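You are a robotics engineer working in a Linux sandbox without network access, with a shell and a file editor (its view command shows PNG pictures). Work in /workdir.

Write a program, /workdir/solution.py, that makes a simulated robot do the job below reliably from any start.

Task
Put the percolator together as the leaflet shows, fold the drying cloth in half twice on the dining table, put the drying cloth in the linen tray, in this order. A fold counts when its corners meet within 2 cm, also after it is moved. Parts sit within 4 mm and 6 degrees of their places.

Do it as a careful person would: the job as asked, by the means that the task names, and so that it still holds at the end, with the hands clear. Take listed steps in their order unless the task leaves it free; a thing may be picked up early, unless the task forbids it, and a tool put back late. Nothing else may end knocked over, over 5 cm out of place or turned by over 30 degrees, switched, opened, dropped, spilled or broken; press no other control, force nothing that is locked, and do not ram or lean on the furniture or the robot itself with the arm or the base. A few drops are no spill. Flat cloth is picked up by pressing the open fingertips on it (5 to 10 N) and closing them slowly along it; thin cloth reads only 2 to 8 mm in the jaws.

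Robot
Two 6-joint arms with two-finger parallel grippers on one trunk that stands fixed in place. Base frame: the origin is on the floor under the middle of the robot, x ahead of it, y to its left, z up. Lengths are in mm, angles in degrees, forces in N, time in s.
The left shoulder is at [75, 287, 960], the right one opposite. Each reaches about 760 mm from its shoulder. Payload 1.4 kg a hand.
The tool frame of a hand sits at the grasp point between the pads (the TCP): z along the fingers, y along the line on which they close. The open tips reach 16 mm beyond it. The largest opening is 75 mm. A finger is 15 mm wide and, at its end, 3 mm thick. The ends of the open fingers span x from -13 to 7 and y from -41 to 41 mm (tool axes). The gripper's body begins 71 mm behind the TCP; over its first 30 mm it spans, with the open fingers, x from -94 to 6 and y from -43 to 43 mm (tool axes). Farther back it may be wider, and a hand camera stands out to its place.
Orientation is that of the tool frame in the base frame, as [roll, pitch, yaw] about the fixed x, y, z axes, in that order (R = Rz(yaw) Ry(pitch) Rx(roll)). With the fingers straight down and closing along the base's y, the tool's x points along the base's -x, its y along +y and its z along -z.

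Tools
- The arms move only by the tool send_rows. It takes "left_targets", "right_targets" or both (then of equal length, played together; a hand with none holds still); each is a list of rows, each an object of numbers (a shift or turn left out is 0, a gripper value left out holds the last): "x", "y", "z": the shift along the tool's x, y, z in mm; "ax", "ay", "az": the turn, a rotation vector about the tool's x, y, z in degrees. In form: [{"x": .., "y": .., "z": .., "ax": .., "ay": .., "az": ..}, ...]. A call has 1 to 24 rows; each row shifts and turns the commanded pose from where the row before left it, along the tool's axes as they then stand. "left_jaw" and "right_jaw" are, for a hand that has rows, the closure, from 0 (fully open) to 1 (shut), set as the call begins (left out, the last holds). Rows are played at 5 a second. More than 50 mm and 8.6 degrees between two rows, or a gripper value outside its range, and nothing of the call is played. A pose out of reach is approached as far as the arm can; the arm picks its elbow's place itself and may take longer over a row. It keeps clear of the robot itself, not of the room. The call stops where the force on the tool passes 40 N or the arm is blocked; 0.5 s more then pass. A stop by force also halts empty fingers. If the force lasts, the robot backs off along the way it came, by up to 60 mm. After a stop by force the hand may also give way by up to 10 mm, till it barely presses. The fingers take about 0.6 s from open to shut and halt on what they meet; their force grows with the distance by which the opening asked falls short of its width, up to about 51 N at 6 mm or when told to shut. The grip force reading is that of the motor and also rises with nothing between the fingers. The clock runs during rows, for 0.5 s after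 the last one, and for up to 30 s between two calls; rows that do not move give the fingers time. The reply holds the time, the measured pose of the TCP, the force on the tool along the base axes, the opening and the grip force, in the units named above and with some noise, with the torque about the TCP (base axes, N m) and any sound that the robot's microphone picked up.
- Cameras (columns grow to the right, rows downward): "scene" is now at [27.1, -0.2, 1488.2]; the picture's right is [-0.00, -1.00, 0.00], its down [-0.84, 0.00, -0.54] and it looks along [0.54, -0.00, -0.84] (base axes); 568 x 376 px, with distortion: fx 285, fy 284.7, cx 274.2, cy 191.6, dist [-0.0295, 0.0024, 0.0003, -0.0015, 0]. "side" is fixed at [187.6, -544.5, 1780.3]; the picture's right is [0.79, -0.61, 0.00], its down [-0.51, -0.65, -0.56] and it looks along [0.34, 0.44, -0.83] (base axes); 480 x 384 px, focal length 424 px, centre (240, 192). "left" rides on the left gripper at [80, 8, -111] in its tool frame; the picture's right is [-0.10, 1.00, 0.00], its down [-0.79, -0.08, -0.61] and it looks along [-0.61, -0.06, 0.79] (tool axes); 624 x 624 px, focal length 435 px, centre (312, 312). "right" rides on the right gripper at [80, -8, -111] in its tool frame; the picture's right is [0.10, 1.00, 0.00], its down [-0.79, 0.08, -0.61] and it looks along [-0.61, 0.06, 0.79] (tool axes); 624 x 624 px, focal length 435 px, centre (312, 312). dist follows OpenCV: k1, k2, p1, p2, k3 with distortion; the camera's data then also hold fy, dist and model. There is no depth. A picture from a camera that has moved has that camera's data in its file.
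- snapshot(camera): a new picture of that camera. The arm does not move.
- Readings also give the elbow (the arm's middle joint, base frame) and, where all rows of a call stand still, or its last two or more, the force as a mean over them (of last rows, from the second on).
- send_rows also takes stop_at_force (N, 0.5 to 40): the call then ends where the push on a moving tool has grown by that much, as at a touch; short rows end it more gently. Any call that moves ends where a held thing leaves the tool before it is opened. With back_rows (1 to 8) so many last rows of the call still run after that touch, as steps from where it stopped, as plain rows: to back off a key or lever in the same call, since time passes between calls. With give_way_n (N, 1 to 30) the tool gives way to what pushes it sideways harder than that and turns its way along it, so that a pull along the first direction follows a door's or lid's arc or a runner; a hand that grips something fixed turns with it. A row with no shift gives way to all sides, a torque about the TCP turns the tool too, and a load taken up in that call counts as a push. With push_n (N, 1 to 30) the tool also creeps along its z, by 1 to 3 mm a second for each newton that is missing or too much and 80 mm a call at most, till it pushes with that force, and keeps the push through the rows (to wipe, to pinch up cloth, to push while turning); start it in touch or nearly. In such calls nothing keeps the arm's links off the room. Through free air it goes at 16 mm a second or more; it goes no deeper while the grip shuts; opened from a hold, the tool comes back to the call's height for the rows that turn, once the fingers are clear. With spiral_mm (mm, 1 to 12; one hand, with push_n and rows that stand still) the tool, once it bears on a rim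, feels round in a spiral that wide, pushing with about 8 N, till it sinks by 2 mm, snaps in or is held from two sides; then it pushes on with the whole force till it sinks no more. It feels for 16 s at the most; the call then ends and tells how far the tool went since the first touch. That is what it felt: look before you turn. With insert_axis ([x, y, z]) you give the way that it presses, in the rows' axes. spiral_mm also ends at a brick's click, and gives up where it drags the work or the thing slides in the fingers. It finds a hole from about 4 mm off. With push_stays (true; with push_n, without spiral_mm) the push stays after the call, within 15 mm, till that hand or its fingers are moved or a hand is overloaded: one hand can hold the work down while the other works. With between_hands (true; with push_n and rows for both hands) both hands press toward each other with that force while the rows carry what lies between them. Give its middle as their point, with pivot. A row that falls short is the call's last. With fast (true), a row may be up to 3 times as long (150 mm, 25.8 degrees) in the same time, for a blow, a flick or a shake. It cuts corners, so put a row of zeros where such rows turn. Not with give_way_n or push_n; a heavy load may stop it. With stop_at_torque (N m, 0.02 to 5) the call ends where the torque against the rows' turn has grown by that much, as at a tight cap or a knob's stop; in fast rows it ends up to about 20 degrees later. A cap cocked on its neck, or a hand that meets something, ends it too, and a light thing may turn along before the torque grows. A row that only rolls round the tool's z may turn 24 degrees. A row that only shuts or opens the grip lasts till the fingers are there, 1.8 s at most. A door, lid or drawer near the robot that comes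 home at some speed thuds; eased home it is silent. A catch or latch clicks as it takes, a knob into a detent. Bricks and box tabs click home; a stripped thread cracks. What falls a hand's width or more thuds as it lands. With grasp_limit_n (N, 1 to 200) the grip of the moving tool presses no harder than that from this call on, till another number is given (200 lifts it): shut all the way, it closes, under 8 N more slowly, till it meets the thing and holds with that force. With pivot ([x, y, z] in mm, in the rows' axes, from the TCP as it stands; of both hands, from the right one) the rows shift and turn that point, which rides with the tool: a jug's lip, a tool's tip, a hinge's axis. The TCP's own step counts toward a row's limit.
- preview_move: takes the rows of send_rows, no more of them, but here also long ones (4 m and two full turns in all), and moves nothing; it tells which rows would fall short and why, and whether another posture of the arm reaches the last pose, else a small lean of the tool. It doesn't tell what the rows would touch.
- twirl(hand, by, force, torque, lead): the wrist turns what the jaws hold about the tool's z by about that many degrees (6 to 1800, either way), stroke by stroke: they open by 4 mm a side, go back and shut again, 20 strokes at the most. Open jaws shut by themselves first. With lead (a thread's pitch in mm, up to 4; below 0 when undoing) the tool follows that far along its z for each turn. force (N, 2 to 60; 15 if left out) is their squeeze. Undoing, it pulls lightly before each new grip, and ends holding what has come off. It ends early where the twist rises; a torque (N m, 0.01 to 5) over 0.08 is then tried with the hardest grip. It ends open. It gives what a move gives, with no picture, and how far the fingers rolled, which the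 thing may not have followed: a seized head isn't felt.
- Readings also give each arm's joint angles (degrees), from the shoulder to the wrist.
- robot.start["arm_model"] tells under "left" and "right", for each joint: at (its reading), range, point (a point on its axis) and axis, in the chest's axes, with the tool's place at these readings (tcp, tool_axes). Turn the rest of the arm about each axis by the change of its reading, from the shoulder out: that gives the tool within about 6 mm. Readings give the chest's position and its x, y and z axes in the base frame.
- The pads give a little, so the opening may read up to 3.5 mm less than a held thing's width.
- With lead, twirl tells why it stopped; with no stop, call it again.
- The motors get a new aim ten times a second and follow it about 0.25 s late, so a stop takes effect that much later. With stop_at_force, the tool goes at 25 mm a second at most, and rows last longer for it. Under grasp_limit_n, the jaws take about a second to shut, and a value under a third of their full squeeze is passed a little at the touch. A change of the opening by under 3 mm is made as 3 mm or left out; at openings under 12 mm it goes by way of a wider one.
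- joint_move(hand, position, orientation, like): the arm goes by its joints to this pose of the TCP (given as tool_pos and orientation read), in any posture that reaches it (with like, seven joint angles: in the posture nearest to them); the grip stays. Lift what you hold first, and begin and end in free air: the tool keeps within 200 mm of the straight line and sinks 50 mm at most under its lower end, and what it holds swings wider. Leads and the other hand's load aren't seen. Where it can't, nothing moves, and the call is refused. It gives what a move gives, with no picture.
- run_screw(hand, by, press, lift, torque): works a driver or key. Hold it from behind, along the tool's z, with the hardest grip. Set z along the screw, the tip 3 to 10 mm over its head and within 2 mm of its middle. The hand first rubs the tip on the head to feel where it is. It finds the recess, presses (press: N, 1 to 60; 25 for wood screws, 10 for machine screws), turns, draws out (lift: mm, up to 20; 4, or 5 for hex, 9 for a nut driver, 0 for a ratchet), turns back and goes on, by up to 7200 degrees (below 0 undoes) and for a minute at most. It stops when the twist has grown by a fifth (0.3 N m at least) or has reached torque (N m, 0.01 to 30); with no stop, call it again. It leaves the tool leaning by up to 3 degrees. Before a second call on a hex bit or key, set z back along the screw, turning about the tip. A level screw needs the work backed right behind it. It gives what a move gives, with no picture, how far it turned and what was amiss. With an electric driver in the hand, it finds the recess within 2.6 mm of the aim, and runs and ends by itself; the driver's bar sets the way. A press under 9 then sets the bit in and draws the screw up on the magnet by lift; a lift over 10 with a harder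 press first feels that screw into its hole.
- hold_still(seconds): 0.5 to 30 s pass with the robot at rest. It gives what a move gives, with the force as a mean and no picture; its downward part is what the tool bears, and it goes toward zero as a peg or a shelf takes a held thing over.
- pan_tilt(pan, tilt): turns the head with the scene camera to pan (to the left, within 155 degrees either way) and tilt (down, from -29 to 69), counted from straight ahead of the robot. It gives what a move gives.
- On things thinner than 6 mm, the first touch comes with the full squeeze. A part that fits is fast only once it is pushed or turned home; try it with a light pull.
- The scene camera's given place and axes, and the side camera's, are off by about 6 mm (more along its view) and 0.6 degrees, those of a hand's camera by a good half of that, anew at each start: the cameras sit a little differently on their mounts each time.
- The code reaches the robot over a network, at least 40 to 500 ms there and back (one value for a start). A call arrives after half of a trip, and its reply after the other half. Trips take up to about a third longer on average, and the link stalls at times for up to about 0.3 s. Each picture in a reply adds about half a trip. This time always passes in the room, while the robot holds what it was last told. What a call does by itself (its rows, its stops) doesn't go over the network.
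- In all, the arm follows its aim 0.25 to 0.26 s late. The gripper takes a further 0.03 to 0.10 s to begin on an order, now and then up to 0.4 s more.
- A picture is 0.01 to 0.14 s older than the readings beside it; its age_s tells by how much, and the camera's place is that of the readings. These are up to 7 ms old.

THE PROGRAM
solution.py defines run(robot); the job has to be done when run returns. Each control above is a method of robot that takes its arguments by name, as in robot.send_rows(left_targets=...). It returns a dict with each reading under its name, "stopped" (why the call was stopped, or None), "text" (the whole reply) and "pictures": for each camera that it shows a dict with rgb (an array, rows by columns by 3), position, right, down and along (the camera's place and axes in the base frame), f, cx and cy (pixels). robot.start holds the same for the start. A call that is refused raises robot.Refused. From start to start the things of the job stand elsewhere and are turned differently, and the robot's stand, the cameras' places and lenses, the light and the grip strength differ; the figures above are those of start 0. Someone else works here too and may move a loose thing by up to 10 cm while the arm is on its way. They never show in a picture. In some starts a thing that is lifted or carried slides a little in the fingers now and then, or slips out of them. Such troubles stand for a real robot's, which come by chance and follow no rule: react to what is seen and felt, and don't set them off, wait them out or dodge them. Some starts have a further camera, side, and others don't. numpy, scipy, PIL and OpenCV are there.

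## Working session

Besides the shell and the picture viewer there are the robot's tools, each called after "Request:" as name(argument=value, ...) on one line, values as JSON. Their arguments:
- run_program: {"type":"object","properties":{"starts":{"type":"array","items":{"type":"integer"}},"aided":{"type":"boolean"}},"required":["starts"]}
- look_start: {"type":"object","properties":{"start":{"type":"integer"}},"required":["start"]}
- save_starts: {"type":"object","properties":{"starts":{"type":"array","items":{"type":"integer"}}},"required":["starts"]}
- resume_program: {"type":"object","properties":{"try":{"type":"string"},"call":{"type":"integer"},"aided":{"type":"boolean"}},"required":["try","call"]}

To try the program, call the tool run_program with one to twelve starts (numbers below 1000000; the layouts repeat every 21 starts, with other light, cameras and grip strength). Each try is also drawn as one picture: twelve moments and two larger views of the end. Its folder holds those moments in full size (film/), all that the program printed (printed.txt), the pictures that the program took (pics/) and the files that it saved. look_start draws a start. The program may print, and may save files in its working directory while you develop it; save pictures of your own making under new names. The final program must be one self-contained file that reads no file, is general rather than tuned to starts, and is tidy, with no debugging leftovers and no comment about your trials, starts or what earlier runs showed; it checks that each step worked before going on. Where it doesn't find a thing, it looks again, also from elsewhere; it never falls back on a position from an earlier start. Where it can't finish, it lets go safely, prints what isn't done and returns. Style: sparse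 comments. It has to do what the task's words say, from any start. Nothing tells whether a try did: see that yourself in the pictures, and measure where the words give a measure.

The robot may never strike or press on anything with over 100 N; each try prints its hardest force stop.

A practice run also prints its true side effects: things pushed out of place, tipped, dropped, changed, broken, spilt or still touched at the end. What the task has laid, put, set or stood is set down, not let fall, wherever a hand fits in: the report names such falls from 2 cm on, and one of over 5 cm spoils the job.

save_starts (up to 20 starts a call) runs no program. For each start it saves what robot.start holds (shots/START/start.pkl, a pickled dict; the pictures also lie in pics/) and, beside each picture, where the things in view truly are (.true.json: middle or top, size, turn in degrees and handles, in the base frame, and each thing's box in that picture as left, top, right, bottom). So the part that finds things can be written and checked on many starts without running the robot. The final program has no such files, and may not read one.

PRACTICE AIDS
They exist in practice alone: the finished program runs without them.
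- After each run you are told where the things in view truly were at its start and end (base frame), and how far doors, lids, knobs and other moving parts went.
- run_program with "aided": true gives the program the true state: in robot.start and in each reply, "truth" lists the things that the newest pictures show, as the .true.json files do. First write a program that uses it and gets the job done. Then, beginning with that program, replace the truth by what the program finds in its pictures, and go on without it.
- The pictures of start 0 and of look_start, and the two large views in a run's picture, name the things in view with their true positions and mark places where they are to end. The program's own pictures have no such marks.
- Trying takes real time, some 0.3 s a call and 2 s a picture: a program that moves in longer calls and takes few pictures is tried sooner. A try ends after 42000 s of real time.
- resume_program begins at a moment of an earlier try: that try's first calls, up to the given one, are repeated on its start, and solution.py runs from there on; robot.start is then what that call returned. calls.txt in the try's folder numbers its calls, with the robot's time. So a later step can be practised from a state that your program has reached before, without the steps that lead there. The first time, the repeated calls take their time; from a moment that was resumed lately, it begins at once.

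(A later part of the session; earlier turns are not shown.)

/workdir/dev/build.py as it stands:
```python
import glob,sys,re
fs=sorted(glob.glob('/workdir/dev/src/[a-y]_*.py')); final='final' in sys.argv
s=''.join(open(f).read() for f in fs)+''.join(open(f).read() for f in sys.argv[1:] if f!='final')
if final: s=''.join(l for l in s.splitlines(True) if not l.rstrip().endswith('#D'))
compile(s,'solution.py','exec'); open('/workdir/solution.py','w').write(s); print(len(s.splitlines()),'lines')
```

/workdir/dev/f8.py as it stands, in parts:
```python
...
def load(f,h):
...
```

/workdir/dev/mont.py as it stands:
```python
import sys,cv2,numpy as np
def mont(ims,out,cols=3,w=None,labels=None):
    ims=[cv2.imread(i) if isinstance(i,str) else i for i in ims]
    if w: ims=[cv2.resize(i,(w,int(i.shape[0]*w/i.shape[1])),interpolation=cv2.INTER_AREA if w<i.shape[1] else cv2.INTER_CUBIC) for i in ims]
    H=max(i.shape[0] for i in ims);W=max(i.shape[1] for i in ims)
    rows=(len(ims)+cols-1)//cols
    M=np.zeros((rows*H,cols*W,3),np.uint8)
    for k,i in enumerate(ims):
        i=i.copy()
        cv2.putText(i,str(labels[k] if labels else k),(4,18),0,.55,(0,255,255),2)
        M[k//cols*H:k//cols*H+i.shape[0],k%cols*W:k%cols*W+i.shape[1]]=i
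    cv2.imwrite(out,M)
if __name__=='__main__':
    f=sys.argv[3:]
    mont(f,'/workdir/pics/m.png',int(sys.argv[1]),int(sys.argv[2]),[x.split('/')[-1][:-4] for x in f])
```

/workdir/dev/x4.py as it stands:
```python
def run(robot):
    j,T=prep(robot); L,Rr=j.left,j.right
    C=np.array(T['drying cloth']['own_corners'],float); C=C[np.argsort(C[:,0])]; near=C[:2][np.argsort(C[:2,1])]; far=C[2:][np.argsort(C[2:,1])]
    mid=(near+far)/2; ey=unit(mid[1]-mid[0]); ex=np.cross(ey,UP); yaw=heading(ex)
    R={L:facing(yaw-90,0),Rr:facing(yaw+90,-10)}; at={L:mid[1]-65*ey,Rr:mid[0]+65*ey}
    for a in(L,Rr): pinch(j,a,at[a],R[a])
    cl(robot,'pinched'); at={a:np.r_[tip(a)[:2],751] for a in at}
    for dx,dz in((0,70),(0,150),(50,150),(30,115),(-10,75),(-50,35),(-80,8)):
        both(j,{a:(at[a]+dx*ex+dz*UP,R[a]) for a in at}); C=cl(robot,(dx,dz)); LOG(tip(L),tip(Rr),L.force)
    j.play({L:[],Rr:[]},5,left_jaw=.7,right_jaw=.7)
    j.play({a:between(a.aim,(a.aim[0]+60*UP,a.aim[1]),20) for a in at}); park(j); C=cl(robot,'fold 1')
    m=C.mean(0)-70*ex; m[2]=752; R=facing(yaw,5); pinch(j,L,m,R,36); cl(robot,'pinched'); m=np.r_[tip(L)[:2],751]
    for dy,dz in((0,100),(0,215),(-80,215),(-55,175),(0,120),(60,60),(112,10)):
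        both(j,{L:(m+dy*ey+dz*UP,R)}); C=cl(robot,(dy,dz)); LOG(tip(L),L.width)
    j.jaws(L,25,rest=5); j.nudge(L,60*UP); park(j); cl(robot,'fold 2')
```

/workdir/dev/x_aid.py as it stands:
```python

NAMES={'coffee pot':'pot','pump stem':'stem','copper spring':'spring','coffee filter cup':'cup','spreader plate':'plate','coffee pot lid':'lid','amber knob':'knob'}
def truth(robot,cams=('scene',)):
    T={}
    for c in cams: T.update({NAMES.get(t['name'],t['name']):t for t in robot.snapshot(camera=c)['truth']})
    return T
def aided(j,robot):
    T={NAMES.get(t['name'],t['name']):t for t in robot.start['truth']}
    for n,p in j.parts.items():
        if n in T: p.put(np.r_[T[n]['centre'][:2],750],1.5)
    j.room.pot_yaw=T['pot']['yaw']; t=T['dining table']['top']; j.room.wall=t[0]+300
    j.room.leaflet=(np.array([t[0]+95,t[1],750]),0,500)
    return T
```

```bash
cd /workdir; cat > dev/cv.py <<'EOF'
import cv2,sys,glob,json,numpy as np; sys.path.insert(0,'/workdir/dev')
from mont import mont
# cv.py run cam x y half cols width [first last]: crops about a world point
run,cam=sys.argv[1:3]; x,y,half,cols,w=map(int,sys.argv[3:8]); fs=sorted(glob.glob(f'/workdir/runs/{run}*/pics/*_{cam}.png'))
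if len(sys.argv)>8: fs=eval('fs['+sys.argv[8]+']') if ',' not in sys.argv[8] else [fs[int(i)] for i in sys.argv[8].split(',')]
ims=[]
for f in fs:
    d=json.load(open(f[:-3]+'json')); X=np.array([d['right'],d['down'],d['along']])@(np.array([x,y,790])-d['position']); u=X[:2]/X[2]*d['f']+[d['cx'],d['cy']]; r=int(half/X[2]*d['f'])
    ims.append(cv2.resize(cv2.getRectSubPix(cv2.imread(f),(2*r,int(1.6*r)),tuple(map(float,u))),(w,int(w*.8)),interpolation=cv2.INTER_CUBIC))
mont(ims,'/workdir/pics/m.png',cols,None,[f.split('/')[-1][:3] for f in fs])
EOF
sed -n '/pressed/,$p' runs/011_start2/log.txt | grep -vE '^   t|route' | sed 's/  */ /g' | cut -c1-200; python3 dev/cv.py 011 side 370 40 260 6 280 1:
```

```text
pressed [ 1.84 -0.47 1.15] [-0.7 -0.2 7. ] roll 0.16
shut [2.99 0.32 1.05] 0.0 [-1.1 -0.2 7.4]
pressed [0.36 1.16 1.99] [-1. -0.4 6.3] roll -0.1
shut [-0.96 0.06 1.69] 0.0 [-1.4 0.7 8.1]
CLOTH pinched [[236, -162, 751], [510, -166, 751], [520, 236, 751], [242, 237, 751]] 1.0 752.0
CLOTH 0 70 [[235, -163, 751], [510, -166, 751], [520, 236, 751], [242, 237, 751]] 1.0 752.0
[374.45 172.61 801.39] [ 368.02 -103.5 797.37] [0.3 0. 0.2]
CLOTH 0 150 [[235, -163, 751], [510, -166, 751], [520, 236, 751], [242, 237, 751]] 1.0 752.0
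[376.15 171.17 898.58] [ 367.18 -102.68 898.96] [0.5 0. 0.7]
CLOTH 50 150 [[235, -163, 751], [510, -166, 751], [520, 236, 751], [242, 237, 751]] 1.0 752.0
[426.9 169.65 902.37] [ 416.39 -101.32 902.2 ] [-1.3 -0.7 -0.7]
CLOTH 30 115 [[235, -163, 751], [510, -166, 751], [520, 236, 751], [242, 237, 751]] 1.0 752.0
[408.83 171.53 863.94] [ 397.55 -101.59 864.63] [0.5 0. 0.4]
CLOTH -10 75 [[235, -163, 751], [510, -166, 751], [520, 236, 751], [242, 237, 751]] 1.0 752.0
[367.28 173.33 824.6 ] [ 357.62 -101.83 825.11] [ 0.4 -0.5 0. ]
CLOTH -50 35 [[235, -163, 751], [510, -166, 751], [520, 236, 751], [242, 237, 751]] 1.0 752.0
[328.69 174.3 784.52] [ 317.59 -100.03 785.04] [ 1.6 0.9 -1. ]
CLOTH -80 8 [[235, -163, 751], [510, -166, 751], [520, 236, 751], [242, 237, 751]] 1.0 752.0
[299.76 173.13 759.46] [287.25 -98.58 758.87] [0.2 0.1 0.6]
CLOTH fold 1 [[235, -163, 751], [510, -166, 751], [520, 236, 751], [242, 237, 751]] 1.0 752.0
pressed [ 0.32 -0.43 -0.27] [-1.8 2. 7. ] roll -0.04
shut [ 1.34 -2.41 -0.34] 1.8 [-0.7 0.9 6.9]
CLOTH pinched [[218, -145, 751], [500, -166, 751], [504, 229, 751], [229, 198, 751]] 0.93 782.0
CLOTH 0 100 [[188, -94, 751], [463, -160, 751], [486, 220, 751], [219, 136, 751]] 0.79 842.0
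[304.72 37.66 831.71] 1.8
CLOTH 0 215 [[261, 46, 772], [381, -67, 751], [330, 150, 751], [330, 24, 778]] 0.2 977.0
[308.47 35.43 969.91] 1.8
CLOTH -80 215 [[262, -42, 772], [384, -67, 751], [295, 63, 751], [334, -52, 778]] 0.16 978.0
[307. -43.46 971.01] 1.8
CLOTH -55 175 [[244, -27, 752], [384, -67, 751], [295, 66, 753], [337, -53, 761]] 0.17 937.0
[308.1 -20.31 929.66] 1.8
CLOTH 0 120 [[244, -18, 758], [382, -68, 751], [294, 66, 756], [351, -59, 757]] 0.2 882.0
[309.22 34.89 874.93] 1.8
CLOTH 60 60 [[245, -9, 757], [382, -68, 751], [293, 65, 751], [361, -52, 759]] 0.25 822.0
[310.8 95.51 814.08] 1.8
CLOTH 112 10 [[243, 1, 751], [378, -67, 751], [299, 73, 751], [354, -34, 760]] 0.29 797.0
[313.95 144.75 767.33] 1.8
CLOTH fold 2 [[242, 1, 751], [378, -68, 751], [299, 73, 751], [355, -34, 758]] 0.29 796.0
```

View /workdir/pics/m.png

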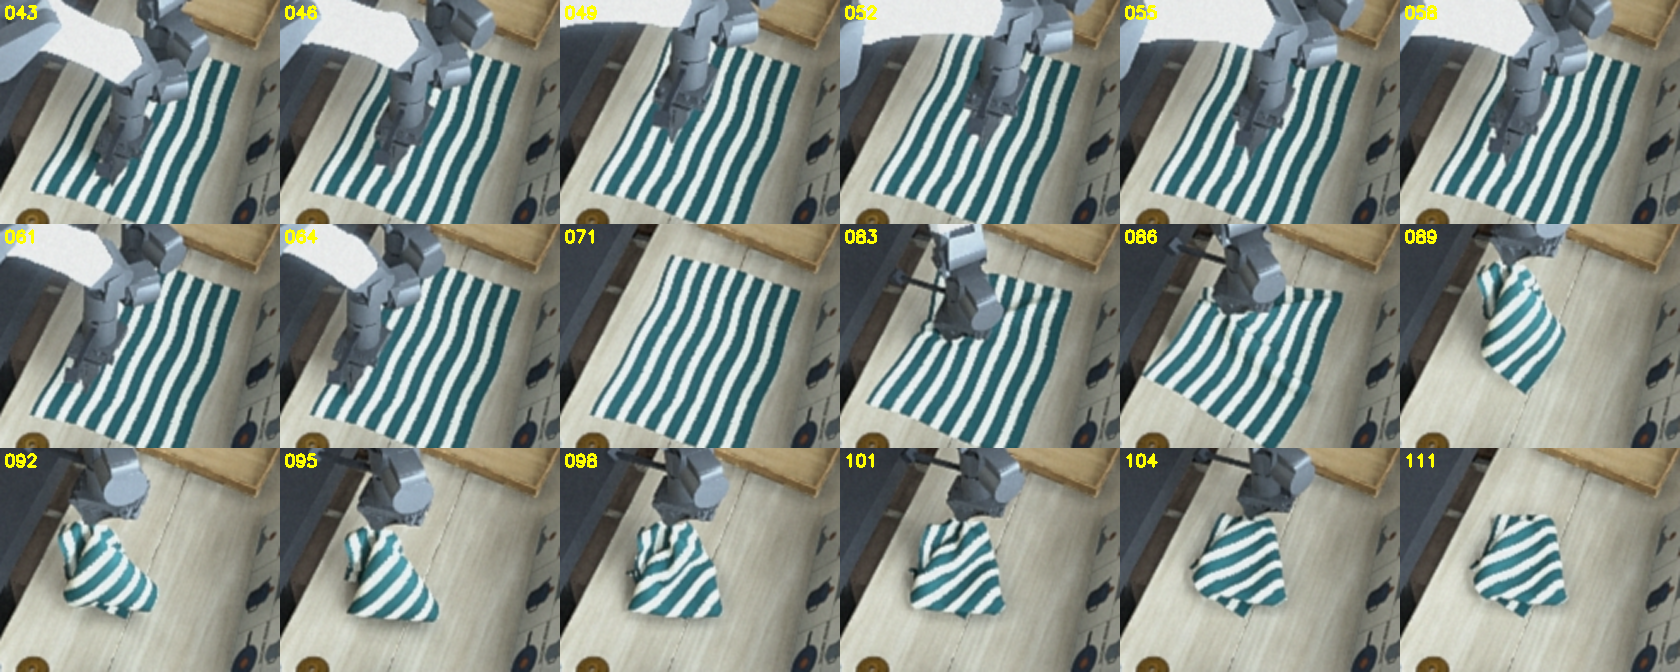

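```bash
cd /workdir; sed -i 's/pinch(j,a,at\[a\],R\[a\])/pinch(j,a,at[a],R[a],50)/; s/pinch(j,L,m,R,36)/pinch(j,L,m,R,56)/' dev/x4.py; python3 dev/build.py dev/x_aid.py dev/x_cl.py dev/x4.py
```

```text
936 lines
```

Request:
run_program(starts=[2], aided=true)

```text
start 2: the program ran to its end; ended at 113 s after 98 calls; force stops 0; side effects: none; picture: runs/012_start2/film.png
truly, at the start (base frame, mm): coffee pot middle [456.0, -267.0, 807.0], turned -1.0 degrees; pump stem middle [338.0, -400.0, 815.0], turned 165.0 degrees; copper spring middle [645.0, -360.0, 760.0], turned 36.0 degrees; coffee filter cup middle [234.0, -426.0, 770.0], turned -76.0 degrees; spreader plate middle [266.0, -219.0, 757.0], turned 1.0 degrees; coffee pot lid middle [470.0, -401.0, 773.0], turned -155.0 degrees; amber knob middle [236.0, -337.0, 765.0], turned 2.0 degrees; drying cloth middle [375.0, 41.0, 751.0], its own corners [[226.0, -164.0, 751.0], [508.0, -166.0, 751.0], [517.0, 237.0, 751.0], [235.0, 239.0, 751.0]], 100% lying open; dining table top [471.0, 30.0, 750.0], turned -90.0 degrees; linen tray top [417.0, 411.0, 757.0], turned -99.0 degrees; leaflet middle [666.0, 38.0, 883.0], turned -87.0 degrees
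truly, at the end (base frame, mm): coffee pot middle [456.0, -267.0, 807.0], turned -1.0 degrees; pump stem middle [338.0, -400.0, 815.0], turned 165.0 degrees; copper spring middle [645.0, -360.0, 760.0], turned 36.0 degrees; coffee filter cup middle [234.0, -426.0, 770.0], turned -76.0 degrees; spreader plate middle [266.0, -219.0, 757.0], turned 1.0 degrees; coffee pot lid middle [470.0, -401.0, 773.0], turned -155.0 degrees; amber knob middle [236.0, -337.0, 765.0], turned 2.0 degrees; drying cloth middle [332.0, 64.0, 764.0], its own corners [[287.0, -26.0, 751.0], [408.0, -28.0, 751.0], [426.0, 1.0, 751.0], [361.0, 62.0, 751.0]], 31% lying open; dining table top [471.0, 30.0, 750.0], turned -90.0 degrees; linen tray top [417.0, 411.0, 757.0], turned -99.0 degrees; linen tray middle [417.0, 411.0, 765.0], turned -99.0 degrees
```

```bash
cd /workdir; sed -n '/pressed/,$p' runs/012_start2/log.txt | grep -vE '^   t|route|^\[' | sed 's/  */ /g' | cut -c1-200; python3 dev/cv.py 012 side 370 40 230 6 300 1:
```

```text
pressed [0.9 0.61 0.93] [0. 0.9 7.1] roll 0.02
shut [0.42 1.39 0.69] 2.1 [-1.7 -0.8 7.6]
pressed [-0.44 1.45 1.83] [-0.1 0.6 5.7] roll 0.13
shut [ 0.18 -0.84 1.51] 2.1 [-0.9 -0.2 7.8]
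CLOTH pinched [[248, -163, 751], [488, -162, 751], [495, 239, 751], [253, 237, 751]] 0.88 778.0
CLOTH 0 70 [[263, -162, 751], [470, -162, 751], [473, 240, 751], [274, 239, 751]] 0.76 820.0
CLOTH 0 150 [[354, -163, 773], [365, -152, 771], [405, 225, 775], [388, 231, 774]] 0.09 916.0
CLOTH 50 150 [[401, -163, 779], [417, -149, 776], [456, 222, 779], [431, 230, 778]] 0.13 920.0
CLOTH 30 115 [[411, -166, 751], [422, -158, 751], [427, 232, 751], [412, 234, 751]] 0.15 883.0
CLOTH -10 75 [[412, -165, 751], [421, -157, 752], [425, 234, 752], [411, 235, 751]] 0.28 844.0
CLOTH -50 35 [[411, -165, 751], [421, -157, 752], [424, 235, 752], [411, 235, 751]] 0.41 804.0
CLOTH -80 8 [[411, -165, 751], [416, -157, 753], [421, 236, 753], [411, 236, 751]] 0.49 778.0
CLOTH fold 1 [[411, -165, 751], [416, -157, 753], [421, 236, 753], [411, 236, 751]] 0.53 769.0
pressed [ 0.31 -1.09 0.78] [-0.9 0.7 7.4] roll -0.13
shut [ 1.17 -1.3 0.63] 10.5 [0.5 0.7 9.2]
CLOTH pinched [[406, -147, 751], [410, -140, 753], [418, 218, 753], [408, 218, 751]] 0.46 787.0
CLOTH 0 100 [[390, -117, 751], [396, -103, 753], [440, 175, 751], [420, 181, 751]] 0.38 857.0
CLOTH 0 215 [[298, -24, 751], [413, -7, 794], [414, 61, 792], [376, 83, 751]] 0.13 988.0
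CLOTH -80 215 [[298, -24, 751], [415, -55, 795], [395, 17, 791], [364, 39, 751]] 0.13 989.0
CLOTH -55 175 [[300, -24, 751], [411, -44, 751], [412, 9, 751], [363, 46, 751]] 0.14 945.0
CLOTH 0 120 [[302, -22, 751], [399, -65, 751], [416, 7, 751], [363, 46, 751]] 0.2 891.0
CLOTH 60 60 [[302, -22, 751], [395, -69, 751], [416, 7, 751], [363, 46, 751]] 0.26 837.0
CLOTH 112 10 [[287, -26, 751], [408, -26, 751], [426, 1, 751], [361, 62, 751]] 0.29 794.0
CLOTH fold 2 [[287, -26, 751], [408, -28, 751], [426, 1, 751], [361, 62, 751]] 0.31 795.0
```

View /workdir/pics/m.png

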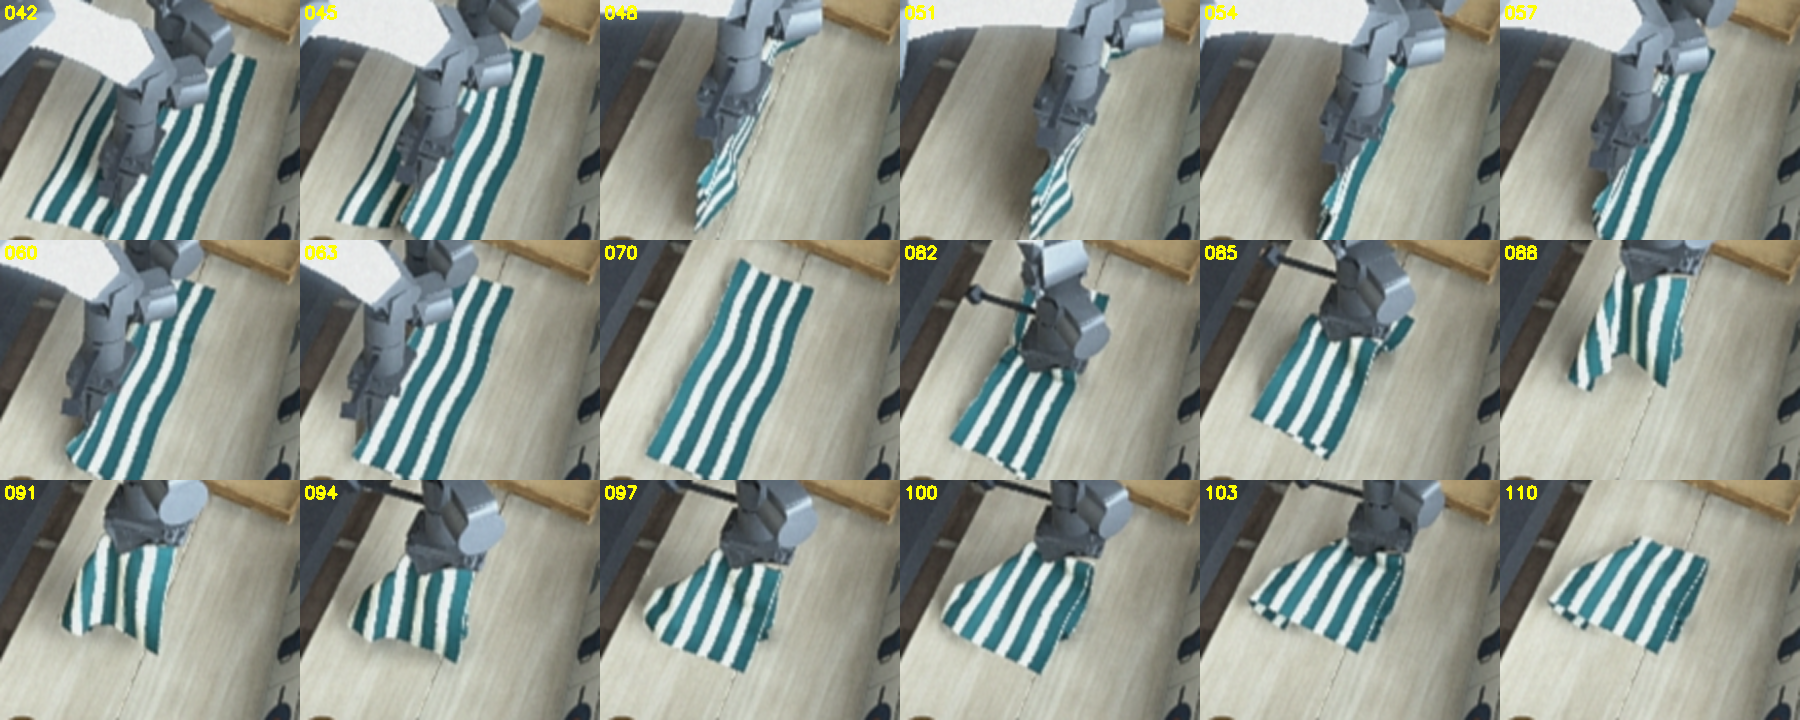

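```bash
cd /workdir && ls dev dev/src && wc -l dev/src/*.py dev/*.py && cat dev/src/a_core.py
```

```text
dev:
ba.pkl
base0.py
build.py
cams0.pkl
cams_0.pkl
cams_1.pkl
cams_11.pkl
cams_19.pkl
cams_2.pkl
cams_3.pkl
cams_4.pkl
cams_7.pkl
cv.py
e1.py
e2.py
e3.py
e4.py
e5.py
f1.py
f2.py
f3.py
f4.py
f5.py
f6.py
f7.py
f8.py
g1.py
g2.py
kin.py
lib.py
mont.py
src
t1.py
t2.py
t3.py
vis0.py
x1.py
x2.py
x3.py
x4.py
x_aid.py
x_cl.py

dev/src:
a_core.py
a_debug.py
b_vision.py
c_room.py
d_drive.py
f_assemble.py
  207 dev/src/a_core.py
   13 dev/src/a_debug.py
  317 dev/src/b_vision.py
  123 dev/src/c_room.py
  102 dev/src/d_drive.py
  120 dev/src/f_assemble.py
   31 dev/base0.py
    5 dev/build.py
   10 dev/cv.py
    9 dev/e1.py
   12 dev/e2.py
   22 dev/e3.py
   19 dev/e4.py
   21 dev/e5.py
   19 dev/f1.py
   24 dev/f2.py
   45 dev/f3.py
   48 dev/f4.py
   53 dev/f5.py
   14 dev/f6.py
   51 dev/f7.py
   27 dev/f8.py
   16 dev/g1.py
   16 dev/g2.py
   40 dev/kin.py
   19 dev/lib.py
   15 dev/mont.py
   17 dev/t1.py
   23 dev/t2.py
   12 dev/t3.py
  127 dev/vis0.py
   12 dev/x1.py
   18 dev/x2.py
   31 dev/x3.py
   15 dev/x4.py
   13 dev/x_aid.py
   26 dev/x_cl.py
 1692 total
"""Put the percolator together, fold the drying cloth twice and lay it in the linen tray."""
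import itertools

import cv2
import numpy as np
from scipy.ndimage import distance_transform_edt
from scipy.spatial.transform import Rotation

TABLE = 750.0
EYE = np.eye(3)
UP = EYE[2]
DEG = np.pi / 180


class Trouble(Exception):
    """A step has failed."""


def rot(vector):
    return Rotation.from_rotvec(np.reshape(vector, (-1, 3))).as_matrix().reshape(np.shape(vector) + (3,))


def rotvec(matrix):
    return Rotation.from_matrix(np.reshape(matrix, (-1, 3, 3))).as_rotvec().reshape(np.shape(matrix)[:-1])


def norm(v):
    return np.linalg.norm(v, axis=-1)


def unit(v):
    return v / (norm(v)[..., None] + 1e-12)


def skew(v):
    return np.cross(EYE, v)


def heading(v):
    return np.arctan2(v[..., 1], v[..., 0]) / DEG


def level(yaw):
    return np.array([np.cos(yaw * DEG), np.sin(yaw * DEG), 0.0])


def facing(yaw, pitch, spin=0.0):
    """Tool axes with the fingers leaning out from straight down by pitch, toward yaw."""
    turns = [rot(np.multiply.outer(angle, axis) * DEG) for angle, axis in ((yaw, UP), (180.0 - pitch, EYE[1]), (spin, UP))]
    return turns[0] @ turns[1] @ turns[2]


def twists(point, axes):
    """Twists (v, w) of shifts along, and of turns about, three axes through a point."""
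    return np.block([[axes, skew(point) @ axes], [np.zeros((3, 3)), axes]])


class Belief:
    """One Gaussian over all that is uncertain: arm errors, camera errors and the places of things."""

    def __init__(self):
        self.mean, self.cov, self.index = np.zeros(0), np.zeros((0, 0)), {}

    def __getitem__(self, name):
        return self.mean[self.index[name]]

    def reset(self, name, mean, spread):
        if name not in self.index:
            self.index[name] = slice(len(self.mean), len(self.mean) + len(spread))
            self.mean, self.cov = np.pad(self.mean, (0, len(spread))), np.pad(self.cov, (0, len(spread)))
        i = self.index[name]
        self.mean[i] = mean
        self.cov[i, :] = self.cov[:, i] = 0
        self.loosen(name, spread)

    def loosen(self, name, spread):
        i = self.index[name]
        self.cov[i, i] += np.diag(np.square(spread))

    def place(self, name, block):
        """Widen the derivatives by one block to derivatives by the whole state."""
        whole = np.zeros((len(block), len(self.mean)))
        whole[:, self.index[name]] = block
        return whole

    def save(self):
        return self.mean.copy(), self.cov.copy()

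    def restore(self, saved):
        self.mean, self.cov = saved[0].copy(), saved[1].copy()

    def update(self, prior, rows, misses):
        """One Gauss-Newton step from the prior; rows and misses are in standard deviations."""
        mean, cov = prior
        basis, rows = np.linalg.qr(rows)
        misses = basis.T @ misses + rows @ (self.mean - mean)
        gain = np.linalg.solve(rows @ cov @ rows.T + np.eye(len(rows)), rows @ cov).T
        keep = np.eye(len(mean)) - gain @ rows
        self.mean, self.cov = mean + gain @ misses, keep @ cov @ keep.T + gain @ gain.T


class Arm:
    """Kinematics of one arm, and where its tool truly is."""

    JOINTS = [0, 1, 3, 4, 5, 6]
    MASSES = np.triu(np.tile([1.2, 1.0, 0.4, 0.4, 0.7], (5, 1)))
    ERRORS = np.r_[np.array([0.4, 0.15, 0.5, 1.4, 1.2, 1.7]) * DEG,      # zero points
                   np.array([0.06, 0.05, 0.3, 0.5, 0.3]) * DEG,          # sag per N m
                   np.full(5, 0.2 * DEG),                                # backlash
                   4.5, 4.5, 4.0, 0.6 * DEG, 0.7 * DEG,                  # place of the base
                   0.6, 0.6, 0.6]                                        # link lengths
    PLAY = np.r_[np.array([0.09, 0.015, 0.025, 0.04, 0.07, 0.04]) * DEG, 0.2, 0.2, 0.2]

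    def __init__(self, side, start, belief):
        self.side, self.belief = side, belief
        self.mirror = 1 if side == "right" else -1
        model, chest = start["arm_model"][side], np.array(start["chest position"])
        self.zero = np.array(model["at"])[self.JOINTS] * DEG
        self.limits = (np.array(model["range"])[self.JOINTS] + [[3, -3], [3, -3], [12, -3], [3, -3], [4, -4], [4, -4]]).T * DEG
        self.points = np.array(model["point"])[self.JOINTS] + chest
        self.axes = unit(np.array(model["axis"])[self.JOINTS])
        self.skews = [skew(axis) for axis in self.axes]
        self.tcp = np.array(model["tcp"]) + chest
        self.tcp_axes = rot(rotvec(np.array(model["tool_axes"]).T))
        self.base = self.points[0]
        self.read(start)
        p, R = picture_pose(start["pictures"][side])
        self.mount = (p - self.p) @ self.R, self.R.T @ R
        self.aim, self.load = (self.p, self.R), None
        belief.reset(side, 0, self.ERRORS)
        belief.reset(side + " play", 0, self.PLAY)
        belief.reset(side + " mount", 0, [4, 3.5, 4.5] + [0.35 * DEG] * 3)

    def read(self, reply):
        self.p = np.array(reply[self.side + "_tool_pos"])
        self.R = Rotation.from_euler("xyz", reply[self.side + "_orientation"], degrees=True).as_matrix()
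        self.q = np.array(reply[self.side + "_joint angles"])[self.JOINTS] * DEG
        self.width = reply[self.side + "_gripper_width"]
        self.force = np.array(reply[self.side + "_ft_force"])
        self.basis = self.error_basis(*self.chain(self.q))

    def chain(self, q):
        """Tool place, tool axes, joint axes and joint points for a batch of joint angles."""
        R, shift, axes, points = np.broadcast_to(EYE, q.shape[:-1] + (3, 3)), 0, [], []
        for i, K in enumerate(self.skews):
            axes.append(R @ self.axes[i])
            points.append(R @ self.points[i] + shift)
            angle = (q[..., i] - self.zero[i])[..., None, None]
            R = R @ (EYE + np.sin(angle) * K + (1 - np.cos(angle)) * (K @ K))
            shift = points[-1] - R @ self.points[i]
        return R @ self.tcp + shift, R @ self.tcp_axes, np.stack(axes, -2), np.stack(points, -2)

    def error_basis(self, p, R, axes, points):
        """Twists of the tool per unit of each arm error, and per unit of play."""
        joints = np.concatenate([np.cross(points, axes), axes], -1)
        centres = np.concatenate([(points[..., 1:3, :] + points[..., 2:4, :]) / 2, points[..., 4:, :],
                                  (p + R @ [-40, 0, -90])[..., None, :]], -2)
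        levers = self.MASSES @ centres - self.MASSES.sum(1)[:, None] * points[..., 1:, :]
        torque = -0.00981 * np.cross(axes[..., 1:, :], levers)[..., 2:]
        links = unit(np.diff(points[..., 1:5, :], axis=-2)) @ np.eye(3, 6)
        base = np.broadcast_to(twists(self.base, EYE).T, joints.shape)
        loaded = joints[..., 1:, :]
        return (np.concatenate([joints, loaded * torque, loaded * np.tanh(torque / 0.05), base[..., :5, :], links], -2),
                np.concatenate([joints, base[..., :3, :]], -2))

    def corrected(self, p, R, basis):
        twist = self.belief[self.side] @ basis[0] + self.belief[self.side + " play"] @ basis[1]
        return p + twist[..., :3] + np.cross(twist[..., 3:], p), rot(twist[..., 3:]) @ R

    def pose(self):
        return self.corrected(self.p, self.R, self.basis)

    def twist(self):
        return self.belief.place(self.side, self.basis[0].T) + self.belief.place(self.side + " play", self.basis[1].T)

    def true_chain(self, q):
        chain = self.chain(q)
        return self.corrected(*chain[:2], self.error_basis(*chain)) + chain[2:]

    def solve(self, p, R, lever=200.0):
        """Joint angles for a batch of true poses, and by how much they miss; a short lever lets the tool lean."""
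        p, R = np.broadcast_arrays(np.asarray(p, float)[..., None], R)
        p = p[..., 0]
        q = np.zeros(p.shape[:-1] + (6,)) + np.array([0, 30, 90, 45, 90, 0]) * DEG
        q[..., 0] = heading(p - 150 * R[..., 2] - self.base) * DEG * self.axes[0, 2]
        for k in range(24):
            p0, R0, axes, points = self.true_chain(q) if k > 5 else self.chain(q)
            miss = np.concatenate([p - p0, lever * rotvec(R @ R0.swapaxes(-1, -2))], -1)[..., None]
            if k > 5 and np.abs(miss).max() < 0.03:
                break
            J = np.concatenate([np.cross(axes, p0[..., None, :] - points), lever * axes], -1)
            pull = (J @ miss)[..., 0]
            J = J * ~((q <= self.limits[0]) & (pull < 0) | (q >= self.limits[1]) & (pull > 0))[..., None]
            step = np.linalg.solve(J @ J.swapaxes(-1, -2) + 100 * np.eye(6), J @ miss)[..., 0]
            q = np.clip(q + step / np.maximum(1, np.abs(step).max(-1, keepdims=True) / 0.35), *self.limits)
        return q, norm(miss[..., 0])

    def reading_for(self, p, R):
        """What the readings say when the tool is truly at these poses."""
        chain = self.chain(self.solve(p, R)[0])
        true_p, true_R = self.corrected(*chain[:2], self.error_basis(*chain))
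        return p + chain[0] - true_p, chain[1] @ true_R.swapaxes(-1, -2) @ R


def picture_pose(picture):
    axes = np.array([picture["right"], picture["down"], picture["along"]], float).T
    return np.array(picture["position"], float), rot(rotvec(axes))
```

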